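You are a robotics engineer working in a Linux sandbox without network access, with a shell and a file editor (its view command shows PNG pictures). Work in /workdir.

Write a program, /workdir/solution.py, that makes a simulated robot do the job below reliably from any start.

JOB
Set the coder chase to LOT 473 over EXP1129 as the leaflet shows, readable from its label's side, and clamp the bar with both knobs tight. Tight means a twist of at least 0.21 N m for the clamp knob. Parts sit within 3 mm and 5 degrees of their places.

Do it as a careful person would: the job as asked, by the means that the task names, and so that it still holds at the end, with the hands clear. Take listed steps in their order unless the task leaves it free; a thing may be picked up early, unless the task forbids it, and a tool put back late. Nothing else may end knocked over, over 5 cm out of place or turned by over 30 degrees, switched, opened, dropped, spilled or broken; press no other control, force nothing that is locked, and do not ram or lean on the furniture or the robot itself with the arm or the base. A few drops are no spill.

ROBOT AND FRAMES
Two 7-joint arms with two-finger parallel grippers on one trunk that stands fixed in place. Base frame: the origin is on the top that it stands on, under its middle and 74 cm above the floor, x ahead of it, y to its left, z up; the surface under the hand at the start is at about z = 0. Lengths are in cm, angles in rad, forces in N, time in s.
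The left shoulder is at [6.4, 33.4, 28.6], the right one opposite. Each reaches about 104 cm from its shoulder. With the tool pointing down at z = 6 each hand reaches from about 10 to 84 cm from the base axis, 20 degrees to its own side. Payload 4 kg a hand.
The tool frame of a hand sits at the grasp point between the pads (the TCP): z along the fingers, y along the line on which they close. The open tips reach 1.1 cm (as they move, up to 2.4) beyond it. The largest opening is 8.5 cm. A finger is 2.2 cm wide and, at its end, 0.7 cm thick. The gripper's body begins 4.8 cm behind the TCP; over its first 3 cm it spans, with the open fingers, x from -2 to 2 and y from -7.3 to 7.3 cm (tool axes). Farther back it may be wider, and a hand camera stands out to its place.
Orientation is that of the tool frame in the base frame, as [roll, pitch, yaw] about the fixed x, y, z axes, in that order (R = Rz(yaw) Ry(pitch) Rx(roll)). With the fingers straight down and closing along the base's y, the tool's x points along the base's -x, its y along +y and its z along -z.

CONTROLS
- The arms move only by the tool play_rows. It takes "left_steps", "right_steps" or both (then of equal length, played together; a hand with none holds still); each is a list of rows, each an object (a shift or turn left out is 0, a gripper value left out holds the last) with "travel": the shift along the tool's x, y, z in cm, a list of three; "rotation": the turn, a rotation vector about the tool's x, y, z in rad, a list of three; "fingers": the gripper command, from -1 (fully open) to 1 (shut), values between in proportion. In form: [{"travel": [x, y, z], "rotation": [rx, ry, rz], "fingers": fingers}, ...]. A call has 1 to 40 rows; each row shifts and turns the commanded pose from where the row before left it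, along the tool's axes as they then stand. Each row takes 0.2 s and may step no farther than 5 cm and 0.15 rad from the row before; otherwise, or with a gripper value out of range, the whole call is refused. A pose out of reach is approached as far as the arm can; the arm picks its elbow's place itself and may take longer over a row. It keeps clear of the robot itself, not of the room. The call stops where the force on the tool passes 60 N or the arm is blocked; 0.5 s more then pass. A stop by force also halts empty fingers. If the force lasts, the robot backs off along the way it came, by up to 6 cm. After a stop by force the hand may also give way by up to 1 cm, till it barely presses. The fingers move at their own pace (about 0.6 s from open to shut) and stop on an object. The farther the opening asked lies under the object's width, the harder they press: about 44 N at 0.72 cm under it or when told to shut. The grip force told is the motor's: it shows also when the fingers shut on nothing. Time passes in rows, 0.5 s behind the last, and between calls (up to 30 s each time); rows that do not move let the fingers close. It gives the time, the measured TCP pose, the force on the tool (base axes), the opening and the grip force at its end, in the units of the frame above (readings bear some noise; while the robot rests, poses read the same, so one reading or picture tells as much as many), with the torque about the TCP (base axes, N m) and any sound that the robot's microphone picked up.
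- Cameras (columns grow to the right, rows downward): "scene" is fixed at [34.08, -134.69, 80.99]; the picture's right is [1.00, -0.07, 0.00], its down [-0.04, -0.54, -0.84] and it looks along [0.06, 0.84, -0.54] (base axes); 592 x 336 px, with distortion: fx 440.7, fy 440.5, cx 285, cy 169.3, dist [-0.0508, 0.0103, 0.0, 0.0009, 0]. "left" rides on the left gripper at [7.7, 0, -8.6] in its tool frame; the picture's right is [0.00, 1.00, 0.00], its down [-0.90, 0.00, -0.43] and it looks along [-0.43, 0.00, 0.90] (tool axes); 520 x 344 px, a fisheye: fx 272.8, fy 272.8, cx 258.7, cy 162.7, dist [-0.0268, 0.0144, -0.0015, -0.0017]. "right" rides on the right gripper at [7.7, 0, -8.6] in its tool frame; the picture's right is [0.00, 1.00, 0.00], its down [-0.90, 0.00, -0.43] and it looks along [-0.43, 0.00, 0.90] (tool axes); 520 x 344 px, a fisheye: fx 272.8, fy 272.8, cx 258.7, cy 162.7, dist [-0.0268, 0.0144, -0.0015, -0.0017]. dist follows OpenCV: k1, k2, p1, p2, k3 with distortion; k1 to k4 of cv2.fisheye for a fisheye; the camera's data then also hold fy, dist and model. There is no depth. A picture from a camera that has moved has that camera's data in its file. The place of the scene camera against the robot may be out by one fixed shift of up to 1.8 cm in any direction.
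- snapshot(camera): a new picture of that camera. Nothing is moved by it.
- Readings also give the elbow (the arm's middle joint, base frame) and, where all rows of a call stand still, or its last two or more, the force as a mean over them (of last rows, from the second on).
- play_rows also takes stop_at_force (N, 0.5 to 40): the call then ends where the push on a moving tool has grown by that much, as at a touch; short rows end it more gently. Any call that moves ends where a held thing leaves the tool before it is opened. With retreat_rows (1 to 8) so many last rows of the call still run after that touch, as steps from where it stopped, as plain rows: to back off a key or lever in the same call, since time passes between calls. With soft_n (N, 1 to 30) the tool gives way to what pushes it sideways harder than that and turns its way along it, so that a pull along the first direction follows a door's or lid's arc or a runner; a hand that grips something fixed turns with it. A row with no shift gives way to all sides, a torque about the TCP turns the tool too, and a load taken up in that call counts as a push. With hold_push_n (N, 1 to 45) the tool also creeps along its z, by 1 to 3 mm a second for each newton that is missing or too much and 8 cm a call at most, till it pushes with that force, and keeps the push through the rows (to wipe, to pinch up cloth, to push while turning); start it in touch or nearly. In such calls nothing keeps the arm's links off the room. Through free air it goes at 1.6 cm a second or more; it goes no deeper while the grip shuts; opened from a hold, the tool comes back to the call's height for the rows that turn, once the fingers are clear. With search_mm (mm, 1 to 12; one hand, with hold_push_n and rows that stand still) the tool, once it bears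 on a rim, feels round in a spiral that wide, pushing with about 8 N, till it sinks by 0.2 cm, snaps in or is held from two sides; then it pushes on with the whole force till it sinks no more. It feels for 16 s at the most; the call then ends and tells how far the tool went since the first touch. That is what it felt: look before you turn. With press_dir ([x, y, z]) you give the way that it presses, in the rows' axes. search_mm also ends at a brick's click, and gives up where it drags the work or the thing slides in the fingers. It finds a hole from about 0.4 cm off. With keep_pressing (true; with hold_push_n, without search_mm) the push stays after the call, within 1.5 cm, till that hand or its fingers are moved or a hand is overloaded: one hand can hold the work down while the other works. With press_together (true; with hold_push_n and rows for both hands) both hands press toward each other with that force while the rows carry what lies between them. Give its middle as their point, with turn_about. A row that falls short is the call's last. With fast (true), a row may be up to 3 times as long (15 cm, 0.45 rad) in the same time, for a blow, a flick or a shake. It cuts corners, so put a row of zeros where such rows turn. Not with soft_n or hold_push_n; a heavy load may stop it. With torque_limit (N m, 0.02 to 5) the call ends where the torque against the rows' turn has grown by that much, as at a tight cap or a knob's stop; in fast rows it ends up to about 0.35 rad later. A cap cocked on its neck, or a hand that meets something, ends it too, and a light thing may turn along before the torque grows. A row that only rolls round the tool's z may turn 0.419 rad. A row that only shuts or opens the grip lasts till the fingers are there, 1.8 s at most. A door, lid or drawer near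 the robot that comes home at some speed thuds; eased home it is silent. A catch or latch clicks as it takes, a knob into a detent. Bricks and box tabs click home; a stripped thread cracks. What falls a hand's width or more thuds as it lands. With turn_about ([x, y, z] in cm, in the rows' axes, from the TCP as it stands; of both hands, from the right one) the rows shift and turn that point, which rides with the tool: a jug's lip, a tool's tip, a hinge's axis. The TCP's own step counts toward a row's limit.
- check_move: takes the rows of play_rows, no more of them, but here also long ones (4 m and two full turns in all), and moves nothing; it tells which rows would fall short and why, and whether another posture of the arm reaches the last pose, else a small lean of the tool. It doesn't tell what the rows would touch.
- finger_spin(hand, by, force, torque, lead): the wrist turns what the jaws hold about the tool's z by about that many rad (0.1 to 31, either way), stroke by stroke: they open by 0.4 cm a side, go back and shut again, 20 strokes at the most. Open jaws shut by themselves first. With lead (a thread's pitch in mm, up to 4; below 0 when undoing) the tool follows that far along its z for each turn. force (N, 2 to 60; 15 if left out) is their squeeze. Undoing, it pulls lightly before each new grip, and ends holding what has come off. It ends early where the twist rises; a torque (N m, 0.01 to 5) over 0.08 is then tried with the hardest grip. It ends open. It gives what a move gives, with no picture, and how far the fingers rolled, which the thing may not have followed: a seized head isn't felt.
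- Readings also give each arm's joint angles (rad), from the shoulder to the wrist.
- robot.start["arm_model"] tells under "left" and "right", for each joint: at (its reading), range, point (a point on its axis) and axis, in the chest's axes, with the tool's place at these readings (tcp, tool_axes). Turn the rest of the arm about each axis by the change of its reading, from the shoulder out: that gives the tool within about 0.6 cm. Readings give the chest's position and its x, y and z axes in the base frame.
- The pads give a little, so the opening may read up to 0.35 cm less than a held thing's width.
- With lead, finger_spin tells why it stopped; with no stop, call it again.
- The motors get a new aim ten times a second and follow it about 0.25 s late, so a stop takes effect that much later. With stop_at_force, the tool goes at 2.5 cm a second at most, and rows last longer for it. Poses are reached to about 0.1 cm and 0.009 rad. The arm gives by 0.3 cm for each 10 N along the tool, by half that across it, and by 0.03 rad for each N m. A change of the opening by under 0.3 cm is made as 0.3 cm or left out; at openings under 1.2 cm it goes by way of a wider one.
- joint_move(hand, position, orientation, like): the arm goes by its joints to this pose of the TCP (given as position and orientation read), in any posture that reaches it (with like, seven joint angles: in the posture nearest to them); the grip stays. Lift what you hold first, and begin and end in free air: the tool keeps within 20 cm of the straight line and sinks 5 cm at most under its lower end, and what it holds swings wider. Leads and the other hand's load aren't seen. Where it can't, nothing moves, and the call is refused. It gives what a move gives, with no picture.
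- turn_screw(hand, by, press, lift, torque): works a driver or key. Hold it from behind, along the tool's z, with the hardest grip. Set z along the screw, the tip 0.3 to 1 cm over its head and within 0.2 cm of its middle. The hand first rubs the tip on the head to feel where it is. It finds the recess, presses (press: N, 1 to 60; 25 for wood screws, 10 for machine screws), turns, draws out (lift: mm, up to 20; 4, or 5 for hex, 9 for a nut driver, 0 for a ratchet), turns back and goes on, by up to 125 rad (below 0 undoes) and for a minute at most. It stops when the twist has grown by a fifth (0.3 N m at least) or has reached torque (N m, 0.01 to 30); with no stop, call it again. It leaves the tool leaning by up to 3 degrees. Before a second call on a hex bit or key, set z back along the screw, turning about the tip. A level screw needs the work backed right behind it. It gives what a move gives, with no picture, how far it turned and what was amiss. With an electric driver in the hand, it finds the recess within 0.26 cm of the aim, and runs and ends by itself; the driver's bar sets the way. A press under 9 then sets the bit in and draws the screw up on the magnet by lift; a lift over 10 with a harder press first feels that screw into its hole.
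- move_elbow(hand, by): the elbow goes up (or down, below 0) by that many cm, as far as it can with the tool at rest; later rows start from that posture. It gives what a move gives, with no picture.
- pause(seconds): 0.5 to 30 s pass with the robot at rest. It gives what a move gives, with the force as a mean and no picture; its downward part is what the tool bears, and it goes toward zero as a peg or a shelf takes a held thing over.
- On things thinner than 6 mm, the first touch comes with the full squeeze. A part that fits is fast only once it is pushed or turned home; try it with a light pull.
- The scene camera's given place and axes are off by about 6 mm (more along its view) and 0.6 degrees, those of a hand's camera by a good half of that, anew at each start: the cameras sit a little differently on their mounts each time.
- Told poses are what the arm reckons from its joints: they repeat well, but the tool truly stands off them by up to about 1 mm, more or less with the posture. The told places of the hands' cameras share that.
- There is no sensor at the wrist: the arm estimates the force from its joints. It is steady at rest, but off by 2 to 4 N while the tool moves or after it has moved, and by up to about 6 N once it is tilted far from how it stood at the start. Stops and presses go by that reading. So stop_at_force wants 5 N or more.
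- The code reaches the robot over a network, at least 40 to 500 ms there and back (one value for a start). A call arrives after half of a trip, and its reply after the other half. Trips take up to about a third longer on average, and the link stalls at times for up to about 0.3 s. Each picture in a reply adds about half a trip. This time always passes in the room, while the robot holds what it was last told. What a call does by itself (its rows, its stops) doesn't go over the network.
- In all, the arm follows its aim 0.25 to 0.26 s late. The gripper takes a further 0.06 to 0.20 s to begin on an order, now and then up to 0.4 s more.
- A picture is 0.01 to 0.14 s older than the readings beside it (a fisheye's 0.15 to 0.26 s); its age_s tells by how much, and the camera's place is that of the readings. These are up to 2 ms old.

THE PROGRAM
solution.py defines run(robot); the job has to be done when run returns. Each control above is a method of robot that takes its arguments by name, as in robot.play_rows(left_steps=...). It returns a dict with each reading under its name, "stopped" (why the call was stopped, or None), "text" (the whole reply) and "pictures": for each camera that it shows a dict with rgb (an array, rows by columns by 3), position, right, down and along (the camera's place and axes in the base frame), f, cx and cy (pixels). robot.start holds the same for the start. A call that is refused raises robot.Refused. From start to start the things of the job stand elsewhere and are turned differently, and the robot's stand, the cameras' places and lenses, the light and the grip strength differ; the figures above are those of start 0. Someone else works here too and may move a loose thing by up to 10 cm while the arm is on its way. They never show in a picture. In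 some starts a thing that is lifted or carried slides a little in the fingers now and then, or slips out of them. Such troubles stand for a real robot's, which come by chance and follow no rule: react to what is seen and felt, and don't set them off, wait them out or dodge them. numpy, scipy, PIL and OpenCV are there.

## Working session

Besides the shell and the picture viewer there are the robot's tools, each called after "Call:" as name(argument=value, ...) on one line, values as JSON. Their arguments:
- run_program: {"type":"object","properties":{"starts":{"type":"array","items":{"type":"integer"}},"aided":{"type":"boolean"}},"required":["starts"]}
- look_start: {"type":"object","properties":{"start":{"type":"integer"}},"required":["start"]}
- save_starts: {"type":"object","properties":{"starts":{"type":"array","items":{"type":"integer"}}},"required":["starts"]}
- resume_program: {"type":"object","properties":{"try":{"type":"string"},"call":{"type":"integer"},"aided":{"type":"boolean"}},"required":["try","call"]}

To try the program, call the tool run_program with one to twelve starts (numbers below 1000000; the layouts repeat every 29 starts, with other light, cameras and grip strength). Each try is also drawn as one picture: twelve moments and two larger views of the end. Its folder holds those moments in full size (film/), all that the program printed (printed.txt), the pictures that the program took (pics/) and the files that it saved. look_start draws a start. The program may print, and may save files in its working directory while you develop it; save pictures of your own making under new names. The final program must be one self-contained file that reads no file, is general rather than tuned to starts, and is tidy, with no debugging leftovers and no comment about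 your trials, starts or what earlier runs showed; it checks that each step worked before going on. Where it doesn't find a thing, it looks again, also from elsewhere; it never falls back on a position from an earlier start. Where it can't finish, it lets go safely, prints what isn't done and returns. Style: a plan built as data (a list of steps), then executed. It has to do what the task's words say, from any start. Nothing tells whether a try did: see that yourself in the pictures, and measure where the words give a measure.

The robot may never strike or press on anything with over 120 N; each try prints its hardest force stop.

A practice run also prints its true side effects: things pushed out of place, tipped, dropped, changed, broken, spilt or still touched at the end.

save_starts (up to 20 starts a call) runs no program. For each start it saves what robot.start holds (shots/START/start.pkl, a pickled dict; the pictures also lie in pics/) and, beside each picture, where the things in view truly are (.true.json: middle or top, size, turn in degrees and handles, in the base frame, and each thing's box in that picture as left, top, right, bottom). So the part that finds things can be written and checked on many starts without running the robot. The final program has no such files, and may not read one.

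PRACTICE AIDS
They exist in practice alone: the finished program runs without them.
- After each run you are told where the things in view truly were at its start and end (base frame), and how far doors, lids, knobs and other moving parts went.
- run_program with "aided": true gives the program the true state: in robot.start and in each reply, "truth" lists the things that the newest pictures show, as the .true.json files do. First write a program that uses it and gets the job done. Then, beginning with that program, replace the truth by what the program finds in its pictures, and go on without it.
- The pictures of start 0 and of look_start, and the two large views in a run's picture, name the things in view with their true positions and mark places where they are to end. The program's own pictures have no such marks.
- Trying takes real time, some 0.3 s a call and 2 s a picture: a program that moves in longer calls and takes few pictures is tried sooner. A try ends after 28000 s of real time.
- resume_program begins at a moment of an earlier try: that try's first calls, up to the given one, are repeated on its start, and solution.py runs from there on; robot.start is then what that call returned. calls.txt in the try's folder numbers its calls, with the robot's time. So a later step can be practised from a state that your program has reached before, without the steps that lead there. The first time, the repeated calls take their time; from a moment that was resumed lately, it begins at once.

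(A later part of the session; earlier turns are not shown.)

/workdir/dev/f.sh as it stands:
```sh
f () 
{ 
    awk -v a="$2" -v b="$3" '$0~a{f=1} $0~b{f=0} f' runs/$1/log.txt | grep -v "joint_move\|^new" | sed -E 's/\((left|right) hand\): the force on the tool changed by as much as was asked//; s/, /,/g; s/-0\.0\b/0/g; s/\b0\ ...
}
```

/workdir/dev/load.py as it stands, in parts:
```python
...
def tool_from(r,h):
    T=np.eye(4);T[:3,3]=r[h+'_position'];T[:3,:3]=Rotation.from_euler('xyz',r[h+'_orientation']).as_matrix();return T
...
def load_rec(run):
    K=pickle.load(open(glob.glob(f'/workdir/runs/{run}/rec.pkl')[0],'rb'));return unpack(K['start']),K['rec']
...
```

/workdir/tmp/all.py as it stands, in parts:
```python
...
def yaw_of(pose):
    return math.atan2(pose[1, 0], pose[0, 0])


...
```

Call:
run_program(starts=[102,80,87,81,83,84,85,86,91])

```text
start 102: the program ran to its end; ended at 1779 s after 947 calls; force stops 0; side effects: none; picture: runs/031_start102/film.png
truly, at the start (base frame, cm): coder chase middle [35.7, -26.5, 3.4], turned -45.0 degrees; letter l type block middle [64.7, -52.5, 1.9], turned -32.0 degrees; letter o type block middle [22.8, 6.5, 1.9], turned 145.0 degrees; letter t type block middle [22.6, -33.2, 1.9], turned 27.0 degrees; four type block middle [33.0, -9.0, 1.9], turned 140.0 degrees; seven type block middle [40.3, -58.5, 1.9], turned -113.0 degrees; three type block middle [24.6, -3.9, 1.9], turned 165.0 degrees; letter e type block middle [32.2, -35.7, 1.9], turned 156.0 degrees; letter x type block middle [38.2, -4.2, 1.9], turned -29.0 degrees; letter p type block middle [69.6, -30.8, 1.9], turned 37.0 degrees; one type block middle [17.6, 1.4, 1.9], turned 55.0 degrees; one type block middle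 [67.5, -42.3, 1.9], turned 19.0 degrees; two type block middle [7.3, -22.9, 1.9], turned -175.0 degrees; nine type block middle [46.1, -53.9, 1.9], turned 145.0 degrees; clamp bar middle [47.3, -19.8, 0.5], turned 140.0 degrees; clamp knob middle [23.6, -27.5, 1.0], turned -29.0 degrees
truly, at the end (base frame, cm): coder chase middle [35.7, -26.5, 3.4], turned -45.0 degrees; letter l type block middle [32.8, -19.8, 2.3], turned -45.0 degrees; letter o type block middle [34.4, -21.5, 2.3], turned -45.0 degrees; letter t type block middle [36.0, -23.1, 2.3], turned -46.0 degrees; four type block middle [39.1, -26.3, 2.3], turned -46.0 degrees; seven type block middle [40.7, -27.8, 2.3], turned -45.0 degrees; three type block middle [42.3, -29.4, 2.3], turned -45.0 degrees; letter e type block middle [29.1, -23.6, 2.3], turned -45.0 degrees; letter x type block middle [30.7, -25.1, 2.3], turned -45.0 degrees; letter p type block middle [32.3, -26.7, 2.3], turned -45.0 degrees; one type block middle [35.4, -29.9, 2.3], turned -45.0 degrees; one type block middle [33.9, -28.3, 2.3], turned -45.0 degrees; two type block middle [37.1, -31.5, 2.3], turned -45.0 degrees; nine type block middle [38.6, -33.1, 2.3], turned -45.0 degrees; clamp bar middle [35.7, -26.5, 4.7], turned 135.0 degrees; clamp knob middle [42.9, -33.7, 6.1], turned -52.0 degrees
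set T in line 1: the type T was not gripped
The chase is set and clamped.

start 80: the program ran to its end; ended at 1557 s after 864 calls; force stops 0; side effects: none; picture: runs/031_start80/film.png
truly, at the start (base frame, cm): coder chase middle [35.9, -26.6, 3.4], turned -47.0 degrees; letter l type block middle [47.7, -57.9, 1.9], turned 53.0 degrees; letter o type block middle [30.1, 7.1, 1.9], turned 166.0 degrees; letter t type block middle [39.4, -49.4, 1.9], turned -37.0 degrees; four type block middle [33.9, 3.4, 1.9], turned 35.0 degrees; seven type block middle [29.3, -42.5, 1.9], turned 34.0 degrees; three type block middle [28.0, 1.2, 1.9], turned -142.0 degrees; letter e type block middle [55.1, -19.1, 1.9], turned 113.0 degrees; letter x type block middle [5.2, -8.3, 1.9], turned 22.0 degrees; letter p type block middle [59.6, -35.9, 1.9], turned -11.0 degrees; one type block middle [21.5, -25.3, 1.9], turned 152.0 degrees; one type block middle [26.2, -45.3, 1.9], turned -124.0 degrees; two type block middle [11.2, -24.3, 1.9], turned 170.0 degrees; nine type block middle [53.8, -33.1, 1.9], turned 24.0 degrees; clamp bar middle [43.4, -19.5, 0.5], turned -40.0 degrees; clamp knob middle [8.4, -18.9, 1.0], turned -28.0 degrees
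truly, at the end (base frame, cm): coder chase middle [36.0, -26.5, 3.4], turned -49.0 degrees; letter l type block middle [33.6, -19.8, 2.3], turned -49.0 degrees; letter o type block middle [35.1, -21.4, 2.3], turned -49.0 degrees; letter t type block middle [36.5, -23.2, 2.3], turned -49.0 degrees; four type block middle [39.5, -26.5, 2.3], turned -49.0 degrees; seven type block middle [41.0, -28.3, 2.3], turned -49.0 degrees; three type block middle [42.4, -29.9, 2.3], turned -48.0 degrees; letter e type block middle [29.7, -23.2, 2.3], turned -49.0 degrees; letter x type block middle [31.2, -24.9, 2.3], turned -49.0 degrees; letter p type block middle [32.6, -26.6, 2.3], turned -49.0 degrees; one type block middle [35.6, -29.9, 2.3], turned -49.0 degrees; one type block middle [34.1, -28.2, 2.3], turned -49.0 degrees; two type block middle [37.1, -31.6, 2.3], turned -49.0 degrees; nine type block middle [38.5, -33.4, 2.3], turned -49.0 degrees; clamp bar middle [36.1, -26.5, 4.7], turned -49.0 degrees; clamp knob middle [42.7, -34.2, 6.1], turned -47.0 degrees
set X in line 2: the type X was not gripped
The chase is set and clamped.

start 87: the program ran to its end; ended at 1429 s after 829 calls; force stops 0; side effects: none; picture: runs/031_start87/film.png
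truly, at the start (base frame, cm): coder chase middle [39.8, -25.9, 3.4], turned -35.0 degrees; letter l type block middle [34.9, -52.3, 1.9], turned -76.0 degrees; letter o type block middle [28.7, -40.8, 1.9], turned 172.0 degrees; letter t type block middle [68.4, -43.1, 1.9], turned -80.0 degrees; four type block middle [26.1, 5.5, 1.9], turned 92.0 degrees; seven type block middle [21.6, -22.5, 1.9], turned -40.0 degrees; three type block middle [12.9, 4.6, 1.9], turned 145.0 degrees; letter e type block middle [57.8, -55.3, 1.9], turned 121.0 degrees; letter x type block middle [6.9, -12.4, 1.9], turned -141.0 degrees; letter p type block middle [31.7, -35.5, 1.9], turned 134.0 degrees; one type block middle [35.5, -2.9, 1.9], turned 113.0 degrees; one type block middle [61.9, -39.2, 1.9], turned -135.0 degrees; two type block middle [22.8, 0.3, 1.9], turned -155.0 degrees; nine type block middle [72.8, -39.3, 1.9], turned 168.0 degrees; clamp bar middle [52.6, -20.2, 0.5], turned -52.0 degrees; clamp knob middle [31.0, -8.1, 1.0], turned 175.0 degrees
truly, at the end (base frame, cm): coder chase middle [39.8, -25.8, 3.4], turned -35.0 degrees; letter l type block middle [35.8, -19.9, 2.3], turned -35.0 degrees; letter o type block middle [37.6, -21.1, 2.3], turned -35.0 degrees; letter t type block middle [39.4, -22.4, 2.3], turned -35.0 degrees; four type block middle [43.1, -24.9, 2.3], turned -35.0 degrees; seven type block middle [45.0, -26.3, 2.3], turned -35.0 degrees; three type block middle [46.8, -27.5, 2.3], turned -35.0 degrees; letter e type block middle [32.8, -24.1, 2.3], turned -35.0 degrees; letter x type block middle [34.6, -25.4, 2.3], turned -35.0 degrees; letter p type block middle [36.5, -26.7, 2.3], turned -35.0 degrees; one type block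 middle [38.3, -28.0, 2.3], turned -35.0 degrees; one type block middle [40.2, -29.2, 2.3], turned -35.0 degrees; two type block middle [42.0, -30.5, 2.3], turned -35.0 degrees; nine type block middle [43.9, -31.8, 2.3], turned -35.0 degrees; clamp bar middle [39.8, -25.8, 4.7], turned -35.0 degrees; clamp knob middle [48.2, -31.6, 6.1], turned 115.0 degrees
put a knob on the left stud: the knob was not gripped
The chase is set and clamped.

start 81: the program ran to its end; ended at 1399 s after 785 calls; force stops 0; side effects: none; picture: runs/031_start81/film.png
truly, at the start (base frame, cm): coder chase middle [36.0, -24.6, 3.4], turned -43.0 degrees; letter l type block middle [28.9, -52.5, 1.9], turned -141.0 degrees; letter o type block middle [33.6, 7.2, 1.9], turned -101.0 degrees; letter t type block middle [65.9, -45.3, 1.9], turned -164.0 degrees; four type block middle [29.5, -1.5, 1.9], turned 52.0 degrees; seven type block middle [23.3, -31.8, 1.9], turned 137.0 degrees; three type block middle [42.6, -11.4, 1.9], turned 59.0 degrees; letter e type block middle [63.8, -32.2, 1.9], turned 50.0 degrees; letter x type block middle [32.2, -7.0, 1.9], turned -34.0 degrees; letter p type block middle [54.0, -32.2, 1.9], turned -108.0 degrees; one type block middle [20.6, 2.3, 1.9], turned -151.0 degrees; one type block middle [51.5, -17.8, 1.9], turned 106.0 degrees; two type block middle [10.9, -19.7, 1.9], turned -84.0 degrees; nine type block middle [26.2, -28.3, 1.9], turned -135.0 degrees; clamp bar middle [43.1, -19.1, 0.5], turned -45.0 degrees; clamp knob middle [23.6, -39.0, 1.0], turned 32.0 degrees
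truly, at the end (base frame, cm): coder chase middle [36.0, -24.6, 3.4], turned -43.0 degrees; letter l type block middle [32.8, -18.0, 2.3], turned -43.0 degrees; letter o type block middle [34.5, -19.6, 2.3], turned -44.0 degrees; letter t type block middle [36.1, -21.1, 2.3], turned -43.0 degrees; four type block middle [39.4, -24.2, 2.3], turned -43.0 degrees; seven type block middle [41.1, -25.8, 2.3], turned -43.0 degrees; three type block middle [42.7, -27.3, 2.3], turned -43.0 degrees; letter e type block middle [29.3, -21.8, 2.3], turned -43.0 degrees; letter x type block middle [30.9, -23.3, 2.3], turned -43.0 degrees; letter p type block middle [32.6, -24.9, 2.3], turned -44.0 degrees; one type block middle [34.2, -26.4, 2.3], turned -43.0 degrees; one type block middle [35.8, -28.0, 2.3], turned -43.0 degrees; two type block middle [37.4, -29.6, 2.3], turned -43.0 degrees; nine type block middle [39.1, -31.1, 2.3], turned -43.0 degrees; clamp bar middle [35.9, -24.6, 4.7], turned -43.0 degrees; clamp knob middle [28.6, -17.6, 6.1], turned 20.0 degrees
The chase is set and clamped.

start 83: the program ran to its end; ended at 1441 s after 785 calls; force stops 0; side effects: none; picture: runs/031_start83/film.png
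truly, at the start (base frame, cm): coder chase middle [32.9, -26.1, 3.4], turned -45.0 degrees; letter l type block middle [67.3, -40.9, 1.9], turned -32.0 degrees; letter o type block middle [27.4, 9.4, 1.9], turned -57.0 degrees; letter t type block middle [58.0, -59.2, 1.9], turned -111.0 degrees; four type block middle [20.8, -28.7, 1.9], turned 163.0 degrees; seven type block middle [65.5, -31.7, 1.9], turned 43.0 degrees; three type block middle [34.4, -42.4, 1.9], turned 175.0 degrees; letter e type block middle [49.9, -15.6, 1.9], turned 43.0 degrees; letter x type block middle [33.0, -9.0, 1.9], turned -145.0 degrees; letter p type block middle [58.2, -26.5, 1.9], turned -51.0 degrees; one type block middle [27.8, 3.5, 1.9], turned -129.0 degrees; one type block middle [33.1, -51.2, 1.9], turned -172.0 degrees; two type block middle [3.4, -17.8, 1.9], turned -95.0 degrees; nine type block middle [68.4, -56.0, 1.9], turned 5.0 degrees; clamp bar middle [43.6, -19.6, 0.5], turned -45.0 degrees; clamp knob middle [28.2, -3.4, 1.0], turned 175.0 degrees
truly, at the end (base frame, cm): coder chase middle [33.0, -26.2, 3.4], turned -45.0 degrees; letter l type block middle [30.0, -19.5, 2.3], turned -45.0 degrees; letter o type block middle [31.7, -21.1, 2.3], turned -45.0 degrees; letter t type block middle [33.2, -22.7, 2.3], turned -46.0 degrees; four type block middle [36.4, -25.9, 2.3], turned -45.0 degrees; seven type block middle [38.0, -27.5, 2.3], turned -45.0 degrees; three type block middle [39.6, -29.1, 2.3], turned -45.0 degrees; letter e type block middle [26.3, -23.2, 2.3], turned -45.0 degrees; letter x type block middle [28.0, -24.8, 2.3], turned -45.0 degrees; letter p type block middle [29.6, -26.4, 2.3], turned -45.0 degrees; one type block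 middle [31.1, -28.0, 2.3], turned -45.0 degrees; one type block middle [32.7, -29.6, 2.3], turned -45.0 degrees; two type block middle [34.3, -31.2, 2.3], turned -45.0 degrees; nine type block middle [35.9, -32.8, 2.3], turned -46.0 degrees; clamp bar middle [32.9, -26.1, 4.7], turned -45.0 degrees; clamp knob middle [25.7, -18.9, 6.1], turned 131.0 degrees
The chase is set and clamped.

start 84: the program ran to its end; ended at 1327 s after 769 calls; force stops 0; side effects: none; picture: runs/031_start84/film.png
truly, at the start (base frame, cm): coder chase middle [35.4, -25.6, 3.4], turned -44.0 degrees; letter l type block middle [64.0, -39.8, 1.9], turned -55.0 degrees; letter o type block middle [29.5, 4.8, 1.9], turned -146.0 degrees; letter t type block middle [32.5, -41.8, 1.9], turned 80.0 degrees; four type block middle [23.3, 11.5, 1.9], turned 86.0 degrees; seven type block middle [23.1, -27.3, 1.9], turned -99.0 degrees; three type block middle [26.6, 1.4, 1.9], turned 64.0 degrees; letter e type block middle [65.4, -27.1, 1.9], turned 157.0 degrees; letter x type block middle [8.6, -22.0, 1.9], turned 45.0 degrees; letter p type block middle [56.6, -61.6, 1.9], turned 140.0 degrees; one type block middle [1.3, -11.2, 1.9], turned -93.0 degrees; one type block middle [31.5, -56.0, 1.9], turned -57.0 degrees; two type block middle [29.0, -3.2, 1.9], turned -129.0 degrees; nine type block middle [65.7, -49.3, 1.9], turned -134.0 degrees; clamp bar middle [43.6, -14.8, 0.5], turned 115.0 degrees; clamp knob middle [15.3, -24.2, 1.0], turned 120.0 degrees
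truly, at the end (base frame, cm): coder chase middle [35.4, -25.5, 3.4], turned -44.0 degrees; letter l type block middle [32.3, -18.9, 2.3], turned -45.0 degrees; letter o type block middle [33.9, -20.5, 2.3], turned -44.0 degrees; letter t type block middle [35.6, -22.1, 2.3], turned -44.0 degrees; four type block middle [38.8, -25.2, 2.3], turned -44.0 degrees; seven type block middle [40.5, -26.7, 2.3], turned -44.0 degrees; three type block middle [42.1, -28.3, 2.3], turned -44.0 degrees; letter e type block middle [28.7, -22.7, 2.3], turned -44.0 degrees; letter x type block middle [30.4, -24.3, 2.3], turned -44.0 degrees; letter p type block middle [32.0, -25.9, 2.3], turned -44.0 degrees; one type block middle [33.6, -27.4, 2.3], turned -43.0 degrees; one type block middle [35.2, -28.9, 2.3], turned -44.0 degrees; two type block middle [36.9, -30.5, 2.3], turned -44.0 degrees; nine type block middle [38.5, -32.0, 2.3], turned -44.0 degrees; clamp bar middle [35.4, -25.5, 4.7], turned 136.0 degrees; clamp knob middle [28.0, -18.4, 6.1], turned 108.0 degrees
set X in line 2: the type X was not gripped
The chase is set and clamped.

start 85: the program ran to its end; ended at 1377 s after 764 calls; force stops 0; side effects: none; picture: runs/031_start85/film.png
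truly, at the start (base frame, cm): coder chase middle [36.4, -24.8, 3.4], turned -47.0 degrees; letter l type block middle [37.1, -40.4, 1.9], turned -44.0 degrees; letter o type block middle [-0.4, -14.6, 1.9], turned 54.0 degrees; letter t type block middle [53.0, -58.4, 1.9], turned 87.0 degrees; four type block middle [40.8, -5.5, 1.9], turned 66.0 degrees; seven type block middle [24.3, -26.0, 1.9], turned 100.0 degrees; three type block middle [29.7, -2.5, 1.9], turned 158.0 degrees; letter e type block middle [56.8, -25.9, 1.9], turned -94.0 degrees; letter x type block middle [28.5, 3.6, 1.9], turned -148.0 degrees; letter p type block middle [48.0, -15.8, 1.9], turned -61.0 degrees; one type block middle [59.7, -56.3, 1.9], turned -51.0 degrees; two type block middle [14.3, 2.8, 1.9], turned -127.0 degrees; nine type block middle [28.3, -50.0, 1.9], turned 169.0 degrees; clamp bar middle [43.1, -19.1, 0.5], turned -45.0 degrees; clamp knob middle [21.3, 2.5, 1.0], turned -90.0 degrees; clamp knob middle [65.1, -31.2, 1.0], turned 155.0 degrees
truly, at the end (base frame, cm): coder chase middle [36.4, -24.7, 3.4], turned -47.0 degrees; letter l type block middle [33.7, -18.0, 2.3], turned -47.0 degrees; letter o type block middle [35.3, -19.6, 2.3], turned -47.0 degrees; four type block middle [39.8, -24.6, 2.3], turned -47.0 degrees; seven type block middle [41.4, -26.2, 2.3], turned -47.0 degrees; three type block middle [42.9, -27.9, 2.3], turned -47.0 degrees; letter e type block middle [29.9, -21.6, 2.3], turned -47.0 degrees; letter x type block middle [31.4, -23.2, 2.3], turned -47.0 degrees; letter p type block middle [33.0, -24.9, 2.3], turned -47.0 degrees; one type block middle [36.0, -28.1, 2.3], turned -47.0 degrees; one type block middle [34.5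, -26.5, 2.3], turned -47.0 degrees; two type block middle [37.6, -29.8, 2.3], turned -47.0 degrees; nine type block middle [39.1, -31.4, 2.3], turned -47.0 degrees; clamp bar middle [36.4, -24.7, 4.7], turned -47.0 degrees; clamp knob middle [43.4, -32.1, 6.1], turned 166.0 degrees; clamp knob middle [29.4, -17.2, 6.1], turned 170.0 degrees
The chase is set and clamped.

start 86: the program ran to its end; ended at 1439 s after 831 calls; force stops 0; side effects: none; picture: runs/031_start86/film.png
truly, at the start (base frame, cm): coder chase middle [28.2, 24.6, 3.4], turned -136.0 degrees; letter l type block middle [16.2, 37.2, 1.9], turned 36.0 degrees; letter o type block middle [26.1, 47.1, 1.9], turned -87.0 degrees; letter t type block middle [23.6, 34.5, 1.9], turned -132.0 degrees; four type block middle [55.7, 30.3, 1.9], turned -11.0 degrees; seven type block middle [-4.2, 19.9, 1.9], turned -43.0 degrees; three type block middle [60.4, 48.1, 1.9], turned 176.0 degrees; letter e type block middle [20.8, 2.8, 1.9], turned 95.0 degrees; letter x type block middle [48.1, 23.1, 1.9], turned 144.0 degrees; letter p type block middle [0.1, 16.3, 1.9], turned -172.0 degrees; one type block middle [35.4, 45.6, 1.9], turned -163.0 degrees; one type block middle [44.8, 19.4, 1.9], turned -126.0 degrees; two type block middle [35.9, 59.2, 1.9], turned 52.0 degrees; nine type block middle [9.7, -6.3, 1.9], turned -15.0 degrees; clamp bar middle [36.0, 19.6, 0.5], turned -134.0 degrees; clamp knob middle [27.4, 58.8, 1.0], turned 147.0 degrees
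truly, at the end (base frame, cm): coder chase middle [28.1, 24.6, 3.4], turned -136.0 degrees; letter l type block middle [34.8, 27.5, 2.3], turned -136.0 degrees; letter o type block middle [33.2, 25.9, 2.3], turned -136.0 degrees; letter t type block middle [31.6, 24.3, 2.3], turned -136.0 degrees; four type block middle [28.3, 21.2, 2.3], turned -136.0 degrees; seven type block middle [26.7, 19.7, 2.3], turned -136.0 degrees; three type block middle [25.1, 18.1, 2.3], turned -136.0 degrees; letter e type block middle [31.2, 31.2, 2.3], turned -136.0 degrees; letter x type block middle [29.6, 29.6, 2.3], turned -136.0 degrees; letter p type block middle [28.0, 28.1, 2.3], turned -136.0 degrees; one type block middle [24.7, 25.0, 2.3], turned -136.0 degrees; one type block middle [26.3, 26.6, 2.3], turned -137.0 degrees; two type block middle [23.1, 23.4, 2.3], turned -136.0 degrees; nine type block middle [21.5, 21.9, 2.3], turned -136.0 degrees; clamp bar middle [28.2, 24.6, 4.7], turned -136.0 degrees; clamp knob middle [20.8, 17.6, 6.1], turned -3.0 degrees
The chase is set and clamped.

start 91: the program ran to its end; ended at 1727 s after 928 calls; force stops 0; side effects: none; picture: runs/031_start91/film.png
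truly, at the start (base frame, cm): coder chase middle [36.1, -27.8, 3.4], turned -54.0 degrees; letter l type block middle [47.6, -61.3, 1.9], turned 73.0 degrees; letter o type block middle [27.0, -6.7, 2.0], turned 68.0 degrees; letter t type block middle [56.3, -55.4, 1.9], turned -147.0 degrees; four type block middle [4.4, -23.2, 1.9], turned 65.0 degrees; seven type block middle [40.3, -47.6, 1.9], turned -96.0 degrees; three type block middle [32.0, 7.7, 1.9], turned -67.0 degrees; letter e type block middle [43.5, -55.0, 1.9], turned 83.0 degrees; letter x type block middle [6.7, -14.1, 1.9], turned -55.0 degrees; letter p type block middle [55.3, -30.3, 1.9], turned 12.0 degrees; one type block middle [27.1, 2.9, 1.9], turned -167.0 degrees; one type block middle [71.4, -48.8, 1.9], turned -29.0 degrees; two type block middle [44.9, -13.9, 1.9], turned -46.0 degrees; nine type block middle [25.8, -36.4, 1.9], turned -112.0 degrees; clamp bar middle [42.2, -18.5, 0.5], turned -47.0 degrees; clamp knob middle [19.4, 5.7, 1.0], turned -44.0 degrees
truly, at the end (base frame, cm): coder chase middle [36.2, -27.7, 3.4], turned -54.0 degrees; letter l type block middle [34.3, -20.7, 2.3], turned -54.0 degrees; letter o type block middle [35.6, -22.5, 2.3], turned -54.0 degrees; letter t type block middle [37.0, -24.3, 2.3], turned -54.0 degrees; four type block middle [39.6, -28.0, 2.3], turned -54.0 degrees; seven type block middle [40.9, -29.8, 2.3], turned -54.0 degrees; three type block middle [42.2, -31.7, 2.3], turned -54.0 degrees; letter e type block middle [30.1, -23.8, 2.3], turned -54.0 degrees; letter x type block middle [31.4, -25.6, 2.3], turned -55.0 degrees; letter p type block middle [32.8, -27.4, 2.3], turned -54.0 degrees; one type block middle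 [35.4, -31.1, 2.3], turned -55.0 degrees; one type block middle [34.1, -29.2, 2.3], turned -54.0 degrees; two type block middle [36.7, -32.9, 2.3], turned -54.0 degrees; nine type block middle [38.0, -34.7, 2.3], turned -54.0 degrees; clamp bar middle [36.2, -27.7, 4.7], turned -54.0 degrees; clamp knob middle [42.1, -36.0, 6.1], turned -161.0 degrees
set L in line 1: the type L was not gripped
set L in line 1: the fallen block was not gripped
The chase is set and clamped.
```

```bash
cd /workdir; . dev/f.sh; f 031_start91 "===== 1 " "===== 2 " 60 | grep -v "snap\|  fit\|^load\|silhou"; echo; grep "^chase fit\|=====" runs/031_start80/log.txt | tr -d '[],' | awk '/=====/{s=$0} /chase fit/{if($8>0.3||$8<-0.3)print s,"|",$0}' | cut -c1-150; grep "^stroke" runs/031_start80/log.txt | tr -d ',' | awk '$2>0'
```

```text
===== 1 set L in line 1 183.7 call 68
mount right [0.162,-0.258,0.243,-0.126,0.064,0.182] [36.145,-27.87,2.699,0.033,-0.108,-53.816] 0.876
take right the type L [-0.245,-0.017,0,0,0,-0.28] [47.579,-61.424,3.8,73.516] 0.985 4.8 [0.25,0,1.199,0,180.0,0]
feel [-0.054,-0.099,-0.071,0.034,0,0.201] [0.5,-3.0,-0.9]
gripped 0 33.1
held [0,0,0,0,0,0] True
forget the type L [47.579,-61.424,3.8,73.516]
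TROUBLE the type L was not gripped
examined 0.808 [35.658,-57.551,1.0] [-0.96,0.28,0]
forget the fallen block [35.658,-57.551,1.0,163.726]
take right the fallen block [0,0,0,0,0,0] [35.658,-57.551,1.0,163.726] 0.808 4.8 [-2.499,0,-0.748,127.33,0,127.229]
feel [-0.024,0.039,0.009,-0.092,-0.069,-0.198] [1.1,-3.2,0.7]
gripped 2.04 42.1
held [0.022,-0.003,0.094,0.196,-0.083,0.17] False
forget the fallen block [35.658,-57.551,1.0,163.726]
TROUBLE the fallen block was not gripped
examined 0.807 [35.705,-57.526,1.4] [-0.96,0.279,0]
forget the fallen block [35.705,-57.526,1.4,-106.199]
take right the fallen block [0,0,0,0,0,0] [35.705,-57.526,1.4,-106.199] 0.807 4.0 [0,2.549,-0.748,69.316,69.316,-69.26]
feel [0.079,0.035,0.029,-0.091,0.069,-0.214] [0.3,-4.5,1.4]
gripped 2.04 42.5
held [-0.099,0.024,0.114,-0.215,-0.199,-0.057] False
# 139 play_rows {'stop_at_force': 6} stopped in row 9  364.8
feel [0.01,0.013,-0.381,-0.033,0.14,-0.121] [-1.1,-2.5,0.9]
examined 0.86 [33.783,-60.477,1.4] [-0.697,-0.717,0]
forget the fallen block [33.783,-60.477,1.4,-44.2]
take right the fallen block [0,0,0,0,0,0] [33.783,-60.477,1.4,135.8] 0.86 4.0 [0,-1.811,1.044,-100.667,-100.667,-41.969]
feel [-0.029,-0.043,0.001,0.19,-0.127,-0.131] [1.0,-2.5,-1.5]
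gripped 2.08 41.5
held [0.089,0.066,0.025,0.248,-0.013,-0.178] False

===== 10 set 1 in line 2 684.2 call 338 | chase fit -0.031 0.1 0.011 -0.001 -0.01 -0.32 1.0 0.959 0.955
===== 18 tighten the right knob 1248.0 call 685 | chase fit 0.003 0.181 -0.008 0.001 0.009 -0.97 0.0 0.833 0.25
stroke 1 2.96 0.24 [-0.9 2.4 0.6] -0.159 [0.191 0.496 0.052 0.09 0.073 -4.472]
stroke 2 2.96 0.09 [1.9 1.8 1.5] -0.106 [-0.268 0.4 0.016 0.327 0.592 7.33]
stroke 3 3.08 0.03 [1.5 0.3 -0.9] 0.01 [-0.308 0.413 -0.044 0.526 0.603 34.028]
stroke 1 3.04 0.25 [-1.3 1.8 1.1] 0.183 [0.221 -0.288 0.003 -0.223 -0.061 -28.025]
stroke 1 2.96 -0.01 [-1.6 -1.2 1.8] 0.326 [0.132 0.296 -0.003 0.182 0.243 -17.425]
stroke 2 3.04 0.09 [-0.6 0.0 -0.9] 0.267 [-0.093 0.253 0.135 0.321 0.056 -5.336]
stroke 3 2.96 0.04 [-1.6 1.9 0.2] 0.061 [-0.334 0.499 0.099 0.361 0.125 36.032]
```

```bash
cd /workdir; grep "^stroke\|=====" runs/031_start80/log.txt | tr -d ',' | sed -n '18,$p' | cut -c1-110 | awk 'NR<=4||(NR>=27&&NR<=38)||NR>60'; for r in runs/031*; do echo -n "${r#runs/} "; grep "^stroke" $r/log.txt | tr -d '[],' | awk '{n++; if($2>0) printf "%d:%d(%.2f,%.0f,%.2f) ", n,$2,$4,$14,sqrt($9*$9+$10*$10)}'; echo; done; cat runs/031_start80/printed.txt | tail -5
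```

```text
===== 17 tighten the left knob 959.4 call 510
stroke 0 2.96 0.24 [-6.3 0.4 0.9] -0.185 [-0.253 -0.55 0.011 -0.153 -0.168 -36.272]
stroke 0 2.99 0.4 [-7.7 -6.4 -0.3] -0.199 [0.07 -0.348 0.036 -0.262 -0.317 -35.986]
stroke 0 2.99 0.27 [-6.5 -5.5 0.5] -0.209 [-0.01 0.04 0.002 -0.247 0.105 -35.641]
stroke 0 2.96 0.38 [-7.9 -1.1 0.8] -0.293 [-0.003 -0.001 0.026 0.052 -0.296 -35.756]
stroke 0 2.96 0.28 [-6.9 -2.8 0.3] -0.293 [0.003 -0.009 -0.049 0.12 0.294 -35.984]
stroke 0 2.96 0.06 [-6.8 -1.8 1.1] -0.295 [0.014 -0.014 0.006 0.086 -0.001 -36.042]
stroke 0 2.96 0.22 [-8.5 0.4 0.8] -0.295 [-0.065 0.058 -0.009 -0.005 -0.095 -35.584]
stroke 0 2.96 0.21 [-7.3 -1.4 1.3] -0.297 [0.032 -0.044 -0.014 0.03 0.017 -36.271]
stroke 1 2.96 0.24 [-0.9 2.4 0.6] -0.159 [0.191 0.496 0.052 0.09 0.073 -4.472]
stroke 2 2.96 0.09 [1.9 1.8 1.5] -0.106 [-0.268 0.4 0.016 0.327 0.592 7.33]
stroke 3 3.08 0.03 [1.5 0.3 -0.9] 0.01 [-0.308 0.413 -0.044 0.526 0.603 34.028]
===== 18 tighten the right knob 1248.0 call 685
stroke 0 2.96 0.18 [-11.2 -4.2 7.7] 0.201 [-0.278 -0.574 0.077 -0.613 0.097 -35.989]
stroke 1 3.04 0.25 [-1.3 1.8 1.1] 0.183 [0.221 -0.288 0.003 -0.223 -0.061 -28.025]
stroke 0 2.96 0.1 [-5.4 3.1 8.2] 0.232 [-0.357 -0.099 0.135 0.121 0.286 -35.416]
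stroke 0 2.96 0.27 [-12.4 -7.1 4.2] 0.415 [-0.003 0.023 0.011 0.033 0.01 -36.104]
stroke 0 2.96 0.13 [-11.6 -4.6 5.9] 0.417 [-0.001 -0.003 0.026 0.033 0.01 -35.874]
stroke 0 2.96 0.21 [-11.6 -4.9 3.9] 0.421 [0.031 0.003 -0.049 -0.244 0.101 -36.104]
stroke 0 2.96 0.07 [-11.7 -4.9 5.1] 0.421 [-0.017 0.011 0.026 0.033 0.011 -36.276]
stroke 0 2.96 0.18 [-12.6 -5.0 4.7] 0.424 [0.015 0.012 -0.009 -0.021 -0.156 -36.161]
stroke 1 2.96 -0.01 [-1.6 -1.2 1.8] 0.326 [0.132 0.296 -0.003 0.182 0.243 -17.425]
stroke 2 3.04 0.09 [-0.6 0.0 -0.9] 0.267 [-0.093 0.253 0.135 0.321 0.056 -5.336]
stroke 3 2.96 0.04 [-1.6 1.9 0.2] 0.061 [-0.334 0.499 0.099 0.361 0.125 36.032]
===== 19 clear the hands 1551.7 call 862
031_start102 31:1(-0.51,16,0.04) 32:2(-0.40,34,0.02) 33:3(-0.20,19,0.01) 64:1(0.02,9,0.03) 65:2(-0.11,30,0.01) 67:1(-0.32,29,0.00) 68:2(-0.23,29,0.04) 69:3(-0.11,30,0.04) 
031_start80 31:1(0.24,-4,0.53) 32:2(0.09,7,0.48) 33:3(0.03,34,0.52) 35:1(0.25,-28,0.36) 64:1(-0.01,-17,0.32) 65:2(0.09,-5,0.27) 66:3(0.04,36,0.60) 
031_start81 31:1(-0.22,19,0.03) 32:2(-0.05,28,0.02) 33:3(-0.24,27,0.04) 64:1(-0.39,8,0.05) 65:2(-0.25,35,0.03) 66:3(-0.12,31,0.01) 
031_start83 31:1(-0.42,4,0.04) 32:2(-0.26,30,0.00) 33:3(-0.56,32,0.01) 64:1(-0.23,11,0.03) 65:2(-0.21,34,0.05) 66:3(0.10,36,0.02) 
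031_start84 31:1(-0.27,15,0.06) 32:2(-0.24,13,0.06) 33:3(-0.10,6,0.03) 64:1(-0.50,-2,0.03) 65:2(-0.21,32,0.05) 66:3(-0.13,-17,0.02) 
031_start85 31:1(-0.25,8,0.05) 32:2(-0.02,33,0.03) 33:3(-0.19,36,0.01) 64:1(-0.31,3,0.05) 65:2(-0.13,33,0.03) 66:3(-0.42,34,0.00) 
031_start86 31:1(-0.33,17,0.06) 32:2(-0.23,8,0.02) 33:3(-0.34,35,0.03) 64:1(-0.21,14,0.05) 65:2(-0.36,33,0.06) 66:3(-0.13,34,0.03) 
031_start87 31:1(-0.46,18,0.03) 32:2(-0.09,16,0.03) 34:1(-0.23,13,0.01) 36:1(-0.10,13,0.02) 37:2(-0.28,14,0.02) 38:3(-0.19,-24,0.01) 69:1(-0.44,12,0.04) 70:2(-0.02,5,0.03) 72:1(-0.08,-35,0.18) 73:2(-0.01,4,0.13) 74:3(-0.08,34,0.12) 
031_start91 31:1(-0.55,18,0.05) 32:2(-0.45,34,0.06) 33:3(-0.49,17,0.03) 64:1(-0.43,7,0.02) 65:2(-0.23,35,0.00) 66:3(-0.06,36,0.02) 
set X in line 2: the type X was not gripped
The chase is set and clamped.
```

```bash
cd /workdir; cat > tmp/st.py <<'EOF'
exec(open('/workdir/dev/load.py').read())
r=sys.argv[1];st,rec=load_rec(r)
for a in sys.argv[2:]:
  lo,hi=map(int,a.split('-'))
  for i in range(lo,hi):
    k,a,x=rec[i-1]
    if k in('snapshot','check_move') or not isinstance(x,dict): continue
    h=a.get('hand') or [n[:-6] for n in a if n.endswith('_steps')][0]
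    T=tool_from(x,h)
    print(i,k[:5],h[0],len(a.get(h+'_steps',[])),'tl' if 'torque_limit' in a else '',T[:3,3],round(math.degrees(yaw_of(T)),1),round(math.degrees(math.acos(-T[2,2])),1),np.array(x[h+'_joint angles']),x[h+'_contact_force'],x[h+'_moment'][2],x[h+'_gripper_width'],round(x['time'],1),(x['stopped'] or '')[14:17])
print(np.array(st['arm_model']['left']['range']).T)
EOF
python3 tmp/st.py 031_start80 511-535 660-680
```

```text
511 joint l 0  [ 29.35 -19.46  16.19] -47.2 0.1 [ 1.15  0.75 -0.01  1.23  0.01  1.17 -0.33] [1.5, 0.9, 0.2] 0.07 4.23 963.1 
514 play_ l 3  [ 29.69 -19.73  11.24] -47.3 0.4 [ 1.14  0.81 -0.01  1.28  0.    1.06 -0.32] [0.7, 0.6, 1.3] 0.32 4.23 964.8 
515 play_ l 4  [ 29.67 -19.72   8.97] -47.8 0.1 [ 1.14  0.84 -0.01  1.3   0.01  1.01 -0.32] [0.4, 0.1, 0.3] 0.18 4.23 966.5 
517 play_ l 6  [ 29.61 -19.75   9.05] -11.4 0.3 [ 1.23  0.83  0.15  1.31 -0.13  1.   -0.86] [0.4, 1.6, 0.8] 0.06 4.23 968.5 
518 play_ l 1  [ 29.84 -19.28   9.02] -11.3 0.6 [ 1.22  0.83  0.14  1.31 -0.13  1.02 -0.85] [1.0, 8.0, 3.2] 0.18 2.96 969.7 
519 play_ l 10 tl [ 29.1  -19.92   9.  ] -83.7 0.3 [ 1.06  0.85 -0.18  1.3   0.16  1.01  0.2 ] [-6.3, 0.4, 0.9] 0.24 2.96 972.4 
520 play_ l 1  [ 29.1  -19.92   9.  ] -83.8 0.3 [ 1.06  0.85 -0.18  1.3   0.16  1.01  0.2 ] [0.8, 1.1, 0.2] 0.13 4.23 973.8 
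522 play_ l 11  [ 29.98 -19.63   9.01] -10.9 0.3 [ 1.21  0.84  0.13  1.3  -0.12  1.01 -0.87] [1.0, 1.6, -0.8] 0.24 4.23 976.8 
523 play_ l 1  [ 30.08 -19.27   9.01] -10.9 0.4 [ 1.2   0.84  0.13  1.3  -0.12  1.02 -0.87] [0.8, 6.7, 1.0] 0.2 2.99 978.5 
524 play_ l 10 tl [ 29.18 -20.11   9.  ] -83.4 0.5 [ 1.05  0.85 -0.2   1.29  0.17  1.01  0.18] [-7.7, -6.4, -0.3] 0.4 2.99 981.2 
525 play_ l 1  [ 29.17 -20.12   9.  ] -83.5 0.5 [ 1.05  0.85 -0.2   1.29  0.17  1.01  0.18] [0.5, 0.2, -0.4] 0.28 4.17 983.0 
527 play_ l 11  [ 30.07 -19.55   8.89] -10.9 0.3 [ 1.21  0.84  0.12  1.3  -0.1   1.01 -0.88] [1.0, 0.5, -0.1] 0.14 4.17 986.0 
528 play_ l 1  [ 30.16 -19.3    8.97] -10.9 0.8 [ 1.2   0.84  0.12  1.29 -0.1   1.02 -0.88] [0.6, 3.3, 0.7] 0.15 2.99 987.2 
529 play_ l 10 tl [ 29.31 -19.94   8.94] -83.1 0.4 [ 1.04  0.85 -0.21  1.29  0.18  1.02  0.18] [-6.5, -5.5, 0.5] 0.27 2.99 989.9 
530 play_ l 1  [ 29.3  -19.94   8.93] -83.3 0.3 [ 1.04  0.85 -0.21  1.29  0.18  1.02  0.18] [1.1, 0.3, 0.4] 0.2 4.17 991.3 
532 play_ l 11  [ 30.06 -19.52   8.91] -10.9 0.4 [ 1.2   0.84  0.11  1.3  -0.09  1.02 -0.89] [1.0, 0.6, 0.2] 0.2 4.17 994.3 
533 play_ l 1  [ 30.19 -19.06   8.96] -10.9 1.1 [ 1.2   0.84  0.12  1.3  -0.08  1.02 -0.89] [0.8, 7.4, 2.3] 0.1 2.99 996.1 
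534 play_ l 10 tl [ 29.31 -19.87   8.89] -83.4 0.4 [ 1.04  0.86 -0.22  1.28  0.19  1.03  0.17] [-7.6, -3.5, -0.5] 0.23 2.96 998.8 
660 play_ l 1  [ 29.35 -19.7    8.29] -83.0 0.1 [ 1.    0.87 -0.29  1.31  0.26  1.    0.12] [0.6, 0.6, 0.5] 0.19 4.23 1215.0 
662 play_ l 11  [ 30.04 -19.58   8.29] -11.3 0.2 [ 1.15  0.84  0.02  1.31 -0.02  0.99 -0.93] [0.8, -0.5, 0.9] 0.1 4.28 1217.9 
663 play_ l 1  [ 30.24 -19.     8.26] -11.2 0.6 [ 1.15  0.84  0.02  1.31 -0.02  1.   -0.93] [1.6, 9.4, 2.8] 0.01 2.96 1219.7 
664 play_ l 10 tl [ 29.34 -19.79   8.25] -83.7 0.1 [ 1.    0.87 -0.3   1.3   0.27  1.01  0.12] [-7.3, -1.4, 1.3] 0.21 2.96 1222.3 
665 play_ l 1  [ 29.34 -19.8    8.26] -83.7 0.1 [ 1.    0.87 -0.3   1.3   0.27  1.01  0.12] [1.3, 1.1, 1.4] 0.21 4.23 1223.8 
667 play_ l 11  [ 30.07 -19.47   8.3 ] -11.2 0.5 [ 1.15  0.84  0.02  1.31 -0.02  0.98 -0.92] [0.1, 0.8, -0.4] 0.23 4.23 1226.8 
668 play_ l 1  [ 30.19 -18.97   8.33] -11.2 0.3 [ 1.15  0.84  0.02  1.32 -0.02  0.99 -0.93] [-0.4, 9.0, 2.5] -0.05 2.96 1228.0 
669 play_ l 10 tl [ 29.84 -19.57   8.29] -51.9 0.1 [ 1.06  0.85 -0.16  1.3   0.14  1.   -0.34] [-0.9, 2.4, 0.6] 0.24 2.96 1230.3  7 
670 play_ l 1  [ 29.86 -19.57   8.3 ] -51.6 0.1 [ 1.06  0.85 -0.16  1.3   0.14  1.   -0.34] [-0.4, 1.7, 0.4] 0.24 4.23 1231.3 
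672 play_ l 7  [ 29.73 -19.55   8.17] -11.5 0.2 [ 1.15  0.85  0.02  1.31 -0.02  0.99 -0.93] [1.5, 2.6, 0.8] 0.01 4.28 1233.6 
673 play_ l 1  [ 29.85 -18.93   8.25] -11.1 1.0 [ 1.16  0.84  0.03  1.31 -0.01  1.   -0.94] [1.0, 13.3, 4.3] 0.17 2.99 1234.6 
674 play_ l 20 tl [ 29.71 -19.21   8.24] -40.1 0.7 [ 1.09  0.85 -0.11  1.31  0.1   1.   -0.51] [1.9, 1.8, 1.5] 0.09 2.96 1237.8  9 
675 play_ l 1  [ 29.71 -19.21   8.24] -40.0 0.7 [ 1.09  0.85 -0.11  1.31  0.09  1.   -0.51] [0.5, 0.9, 1.3] 0.17 4.17 1239.0 
677 play_ l 5  [ 29.65 -19.41   8.22] -11.6 0.1 [ 1.15  0.84  0.02  1.32 -0.02  0.98 -0.93] [1.8, -0.1, 0.4] 0.09 4.17 1240.8 
678 play_ l 1  [ 29.8  -18.93   8.18] -11.4 0.6 [ 1.15  0.84  0.02  1.32 -0.02  0.99 -0.93] [1.3, 7.0, 1.3] 0.08 3.04 1242.0 
679 play_ l 20 tl [ 29.75 -18.94   8.17] -13.4 0.8 [ 1.15  0.84  0.01  1.32 -0.01  0.99 -0.9 ] [1.5, 0.3, -0.9] 0.03 3.08 1243.0  3 
[[-3.05 -2.2  -3.05  0.03 -3.05 -2.04 -3.05]
 [ 3.05  2.2   3.05  2.53  3.05  2.04  3.05]]
```

```bash
cd /workdir; . dev/f.sh; f 031_start80 "===== 13 " "===== 18 " 200 | grep "=====\|chase fit\|seated\|^feel\|searched\|^load" | cut -c1-110; f 031_start80 "===== 18 " "===== 19 " 5; for r in runs/02[39]* runs/03*; do grep -h "^chase fit\|=====" $r/log.txt | tr -d '[],' | awk -v r=$r '/=====/{s=$2} /chase fit/{if($3*$3+$4*$4>0.04)print r,s,$3,$4,$8,"met",$9,$10,$11}'; done
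```

```text
===== 13 set 9 in line 2 830.5 call 425
feel [-0.019,-0.05,0.039,0.023,0,-0.049] [-2.9,0.4,0.3]
load [0,0,0,0,0,0]
load [0,0,0,0,0,0]
chase fit [0.126,0.036,-0.016,-0.005,0.011,-0.001] [1.0,0.97,0.875]
feel [-0.048,0.063,-0.096,0.075,0.139,0.028] [-2.2,0,2.7]
seated [-0.021,0.018,0.099,0.026,-0.071,0.559] True
===== 14 lay the bar over the studs 857.4 call 444
feel [-0.074,0.052,0.012,-0.023,0,0.197] [-0.8,-0.6,0.5]
load [0.067,0.003,0.018,0.005,0.111,-0.024]
chase fit [-0.048,0.055,-0.007,0,-0.01,0.171] [0.5,0.977,1.0]
feel [0.04,-0.028,-0.254,0.002,-0.058,0.095] [-2.0,-0.8,0.5]
seated [0.02,0.002,0.12,-0.004,-0.016,0.04] True
===== 15 put a knob on the left stud 886.3 call 464
feel [0.041,-0.015,0.032,0.206,0.115,0] [-1.4,0.7,1.7]
load [0,0,-0.001,0,0,0]
chase fit [0.04,-0.023,0.006,0,-0.013,-0.159] [0.583,1.0,0.357]
feel [-0.09,-0.001,-0.287,-0.409,-0.22,-0.129] [-0.1,0.1,0.1]
seated [-0.016,-0.005,0.151,0.01,-0.005,0.059] True
===== 16 put a knob on the right stud 915.9 call 484
feel [0.038,-0.003,0.03,0.032,0.057,0.233] [0.8,-0.5,1.6]
load [0,0,0.032,0,0,0]
chase fit [0.413,0.011,0.01,0.002,-0.001,0.158] [0.375,1.0,0.889]
feel [0.309,0.007,-1.037,-0.072,0.161,0.191] [-0.7,-0.2,1.7]
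searched [-0.461,0.299,-0.089,-0.731,0.446,0.305] [('stopped','stopped in row 2 (left hand): it sank and bears
seated [-0.271,-0.14,1.621,-0.006,-0.007,0.229] True
===== 17 tighten the left knob 959.4 call 510
chase fit [0.453,-0.005,-0.008,-0.001,-0.011,-0.137] [0.375,0.789,0.8]
feel [-0.017,-0.009,0.018,0.199,0.047,0.347] [0.4,0.1,0.3]
seated [-0.094,0.318,2.131,0.005,-0.031,-0.124] True
===== 18 tighten the right knob 1248.0 call 685
# 689 snap right
chase fit [0.003,0.181,-0.008,0.001,0.009,-0.97] [0,0.833,0.25]
feel [-0.029,0.003,0.031,0.131,0.169,-0.107] [-1.9,0.3,1.4]
stroke 0 2.96 0.18 [-11.2,-4.2,7.7] 0.201 [-0.278,-0.574,0.077,-0.613,0.097,-35.989]
runs/023_start45 15 0.207 0.04 -0.177 met 0.5 0.966 0.375
runs/023_start47 16 -0.051 0.222 0.828 met 0.75 1.0 0.9
runs/023_start47 17 0.125 -0.212 -0.851 met 0.5 0.913 0.867
runs/023_start47 18 -0.069 0.218 1.034 met 0.0 0.933 1.0
runs/029_start64 14 -0.037 -0.234 0.253 met 0.0 1.0 0.875
runs/029_start65 18 0.017 0.26 0.003 met 0.25 0.946 0.5
runs/030_start66 18 0.19 0.088 -0.724 met 0.25 1.0 0.5
runs/030_start69 15 -0.028 0.234 -1.439 met 0.444 0.711 0.143
runs/030_start69 18 -0.107 0.194 -0.058 met 0.375 1.0 0.125
runs/030_start77 18 0.119 0.203 -0.179 met 0.25 0.881 0.375
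runs/031_start102 18 -0.046 0.21 0.159 met 0.25 0.977 0.5
runs/031_start80 16 0.413 0.011 0.158 met 0.375 1.0 0.889
runs/031_start80 17 0.453 -0.005 -0.137 met 0.375 0.789 0.8
runs/031_start83 17 0.078 -0.273 -0.47 met 0.75 1.0 0.9
runs/031_start83 18 -0.095 0.262 0.365 met 0.25 0.837 0.625
runs/031_start86 15 0.497 0.101 -0.091 met 0.25 1.0 0.0
runs/031_start86 16 -0.235 0.127 -0.947 met 0.25 0.964 0.0
runs/031_start86 17 -0.212 -0.217 0.764 met 0.545 1.0 0.933
```

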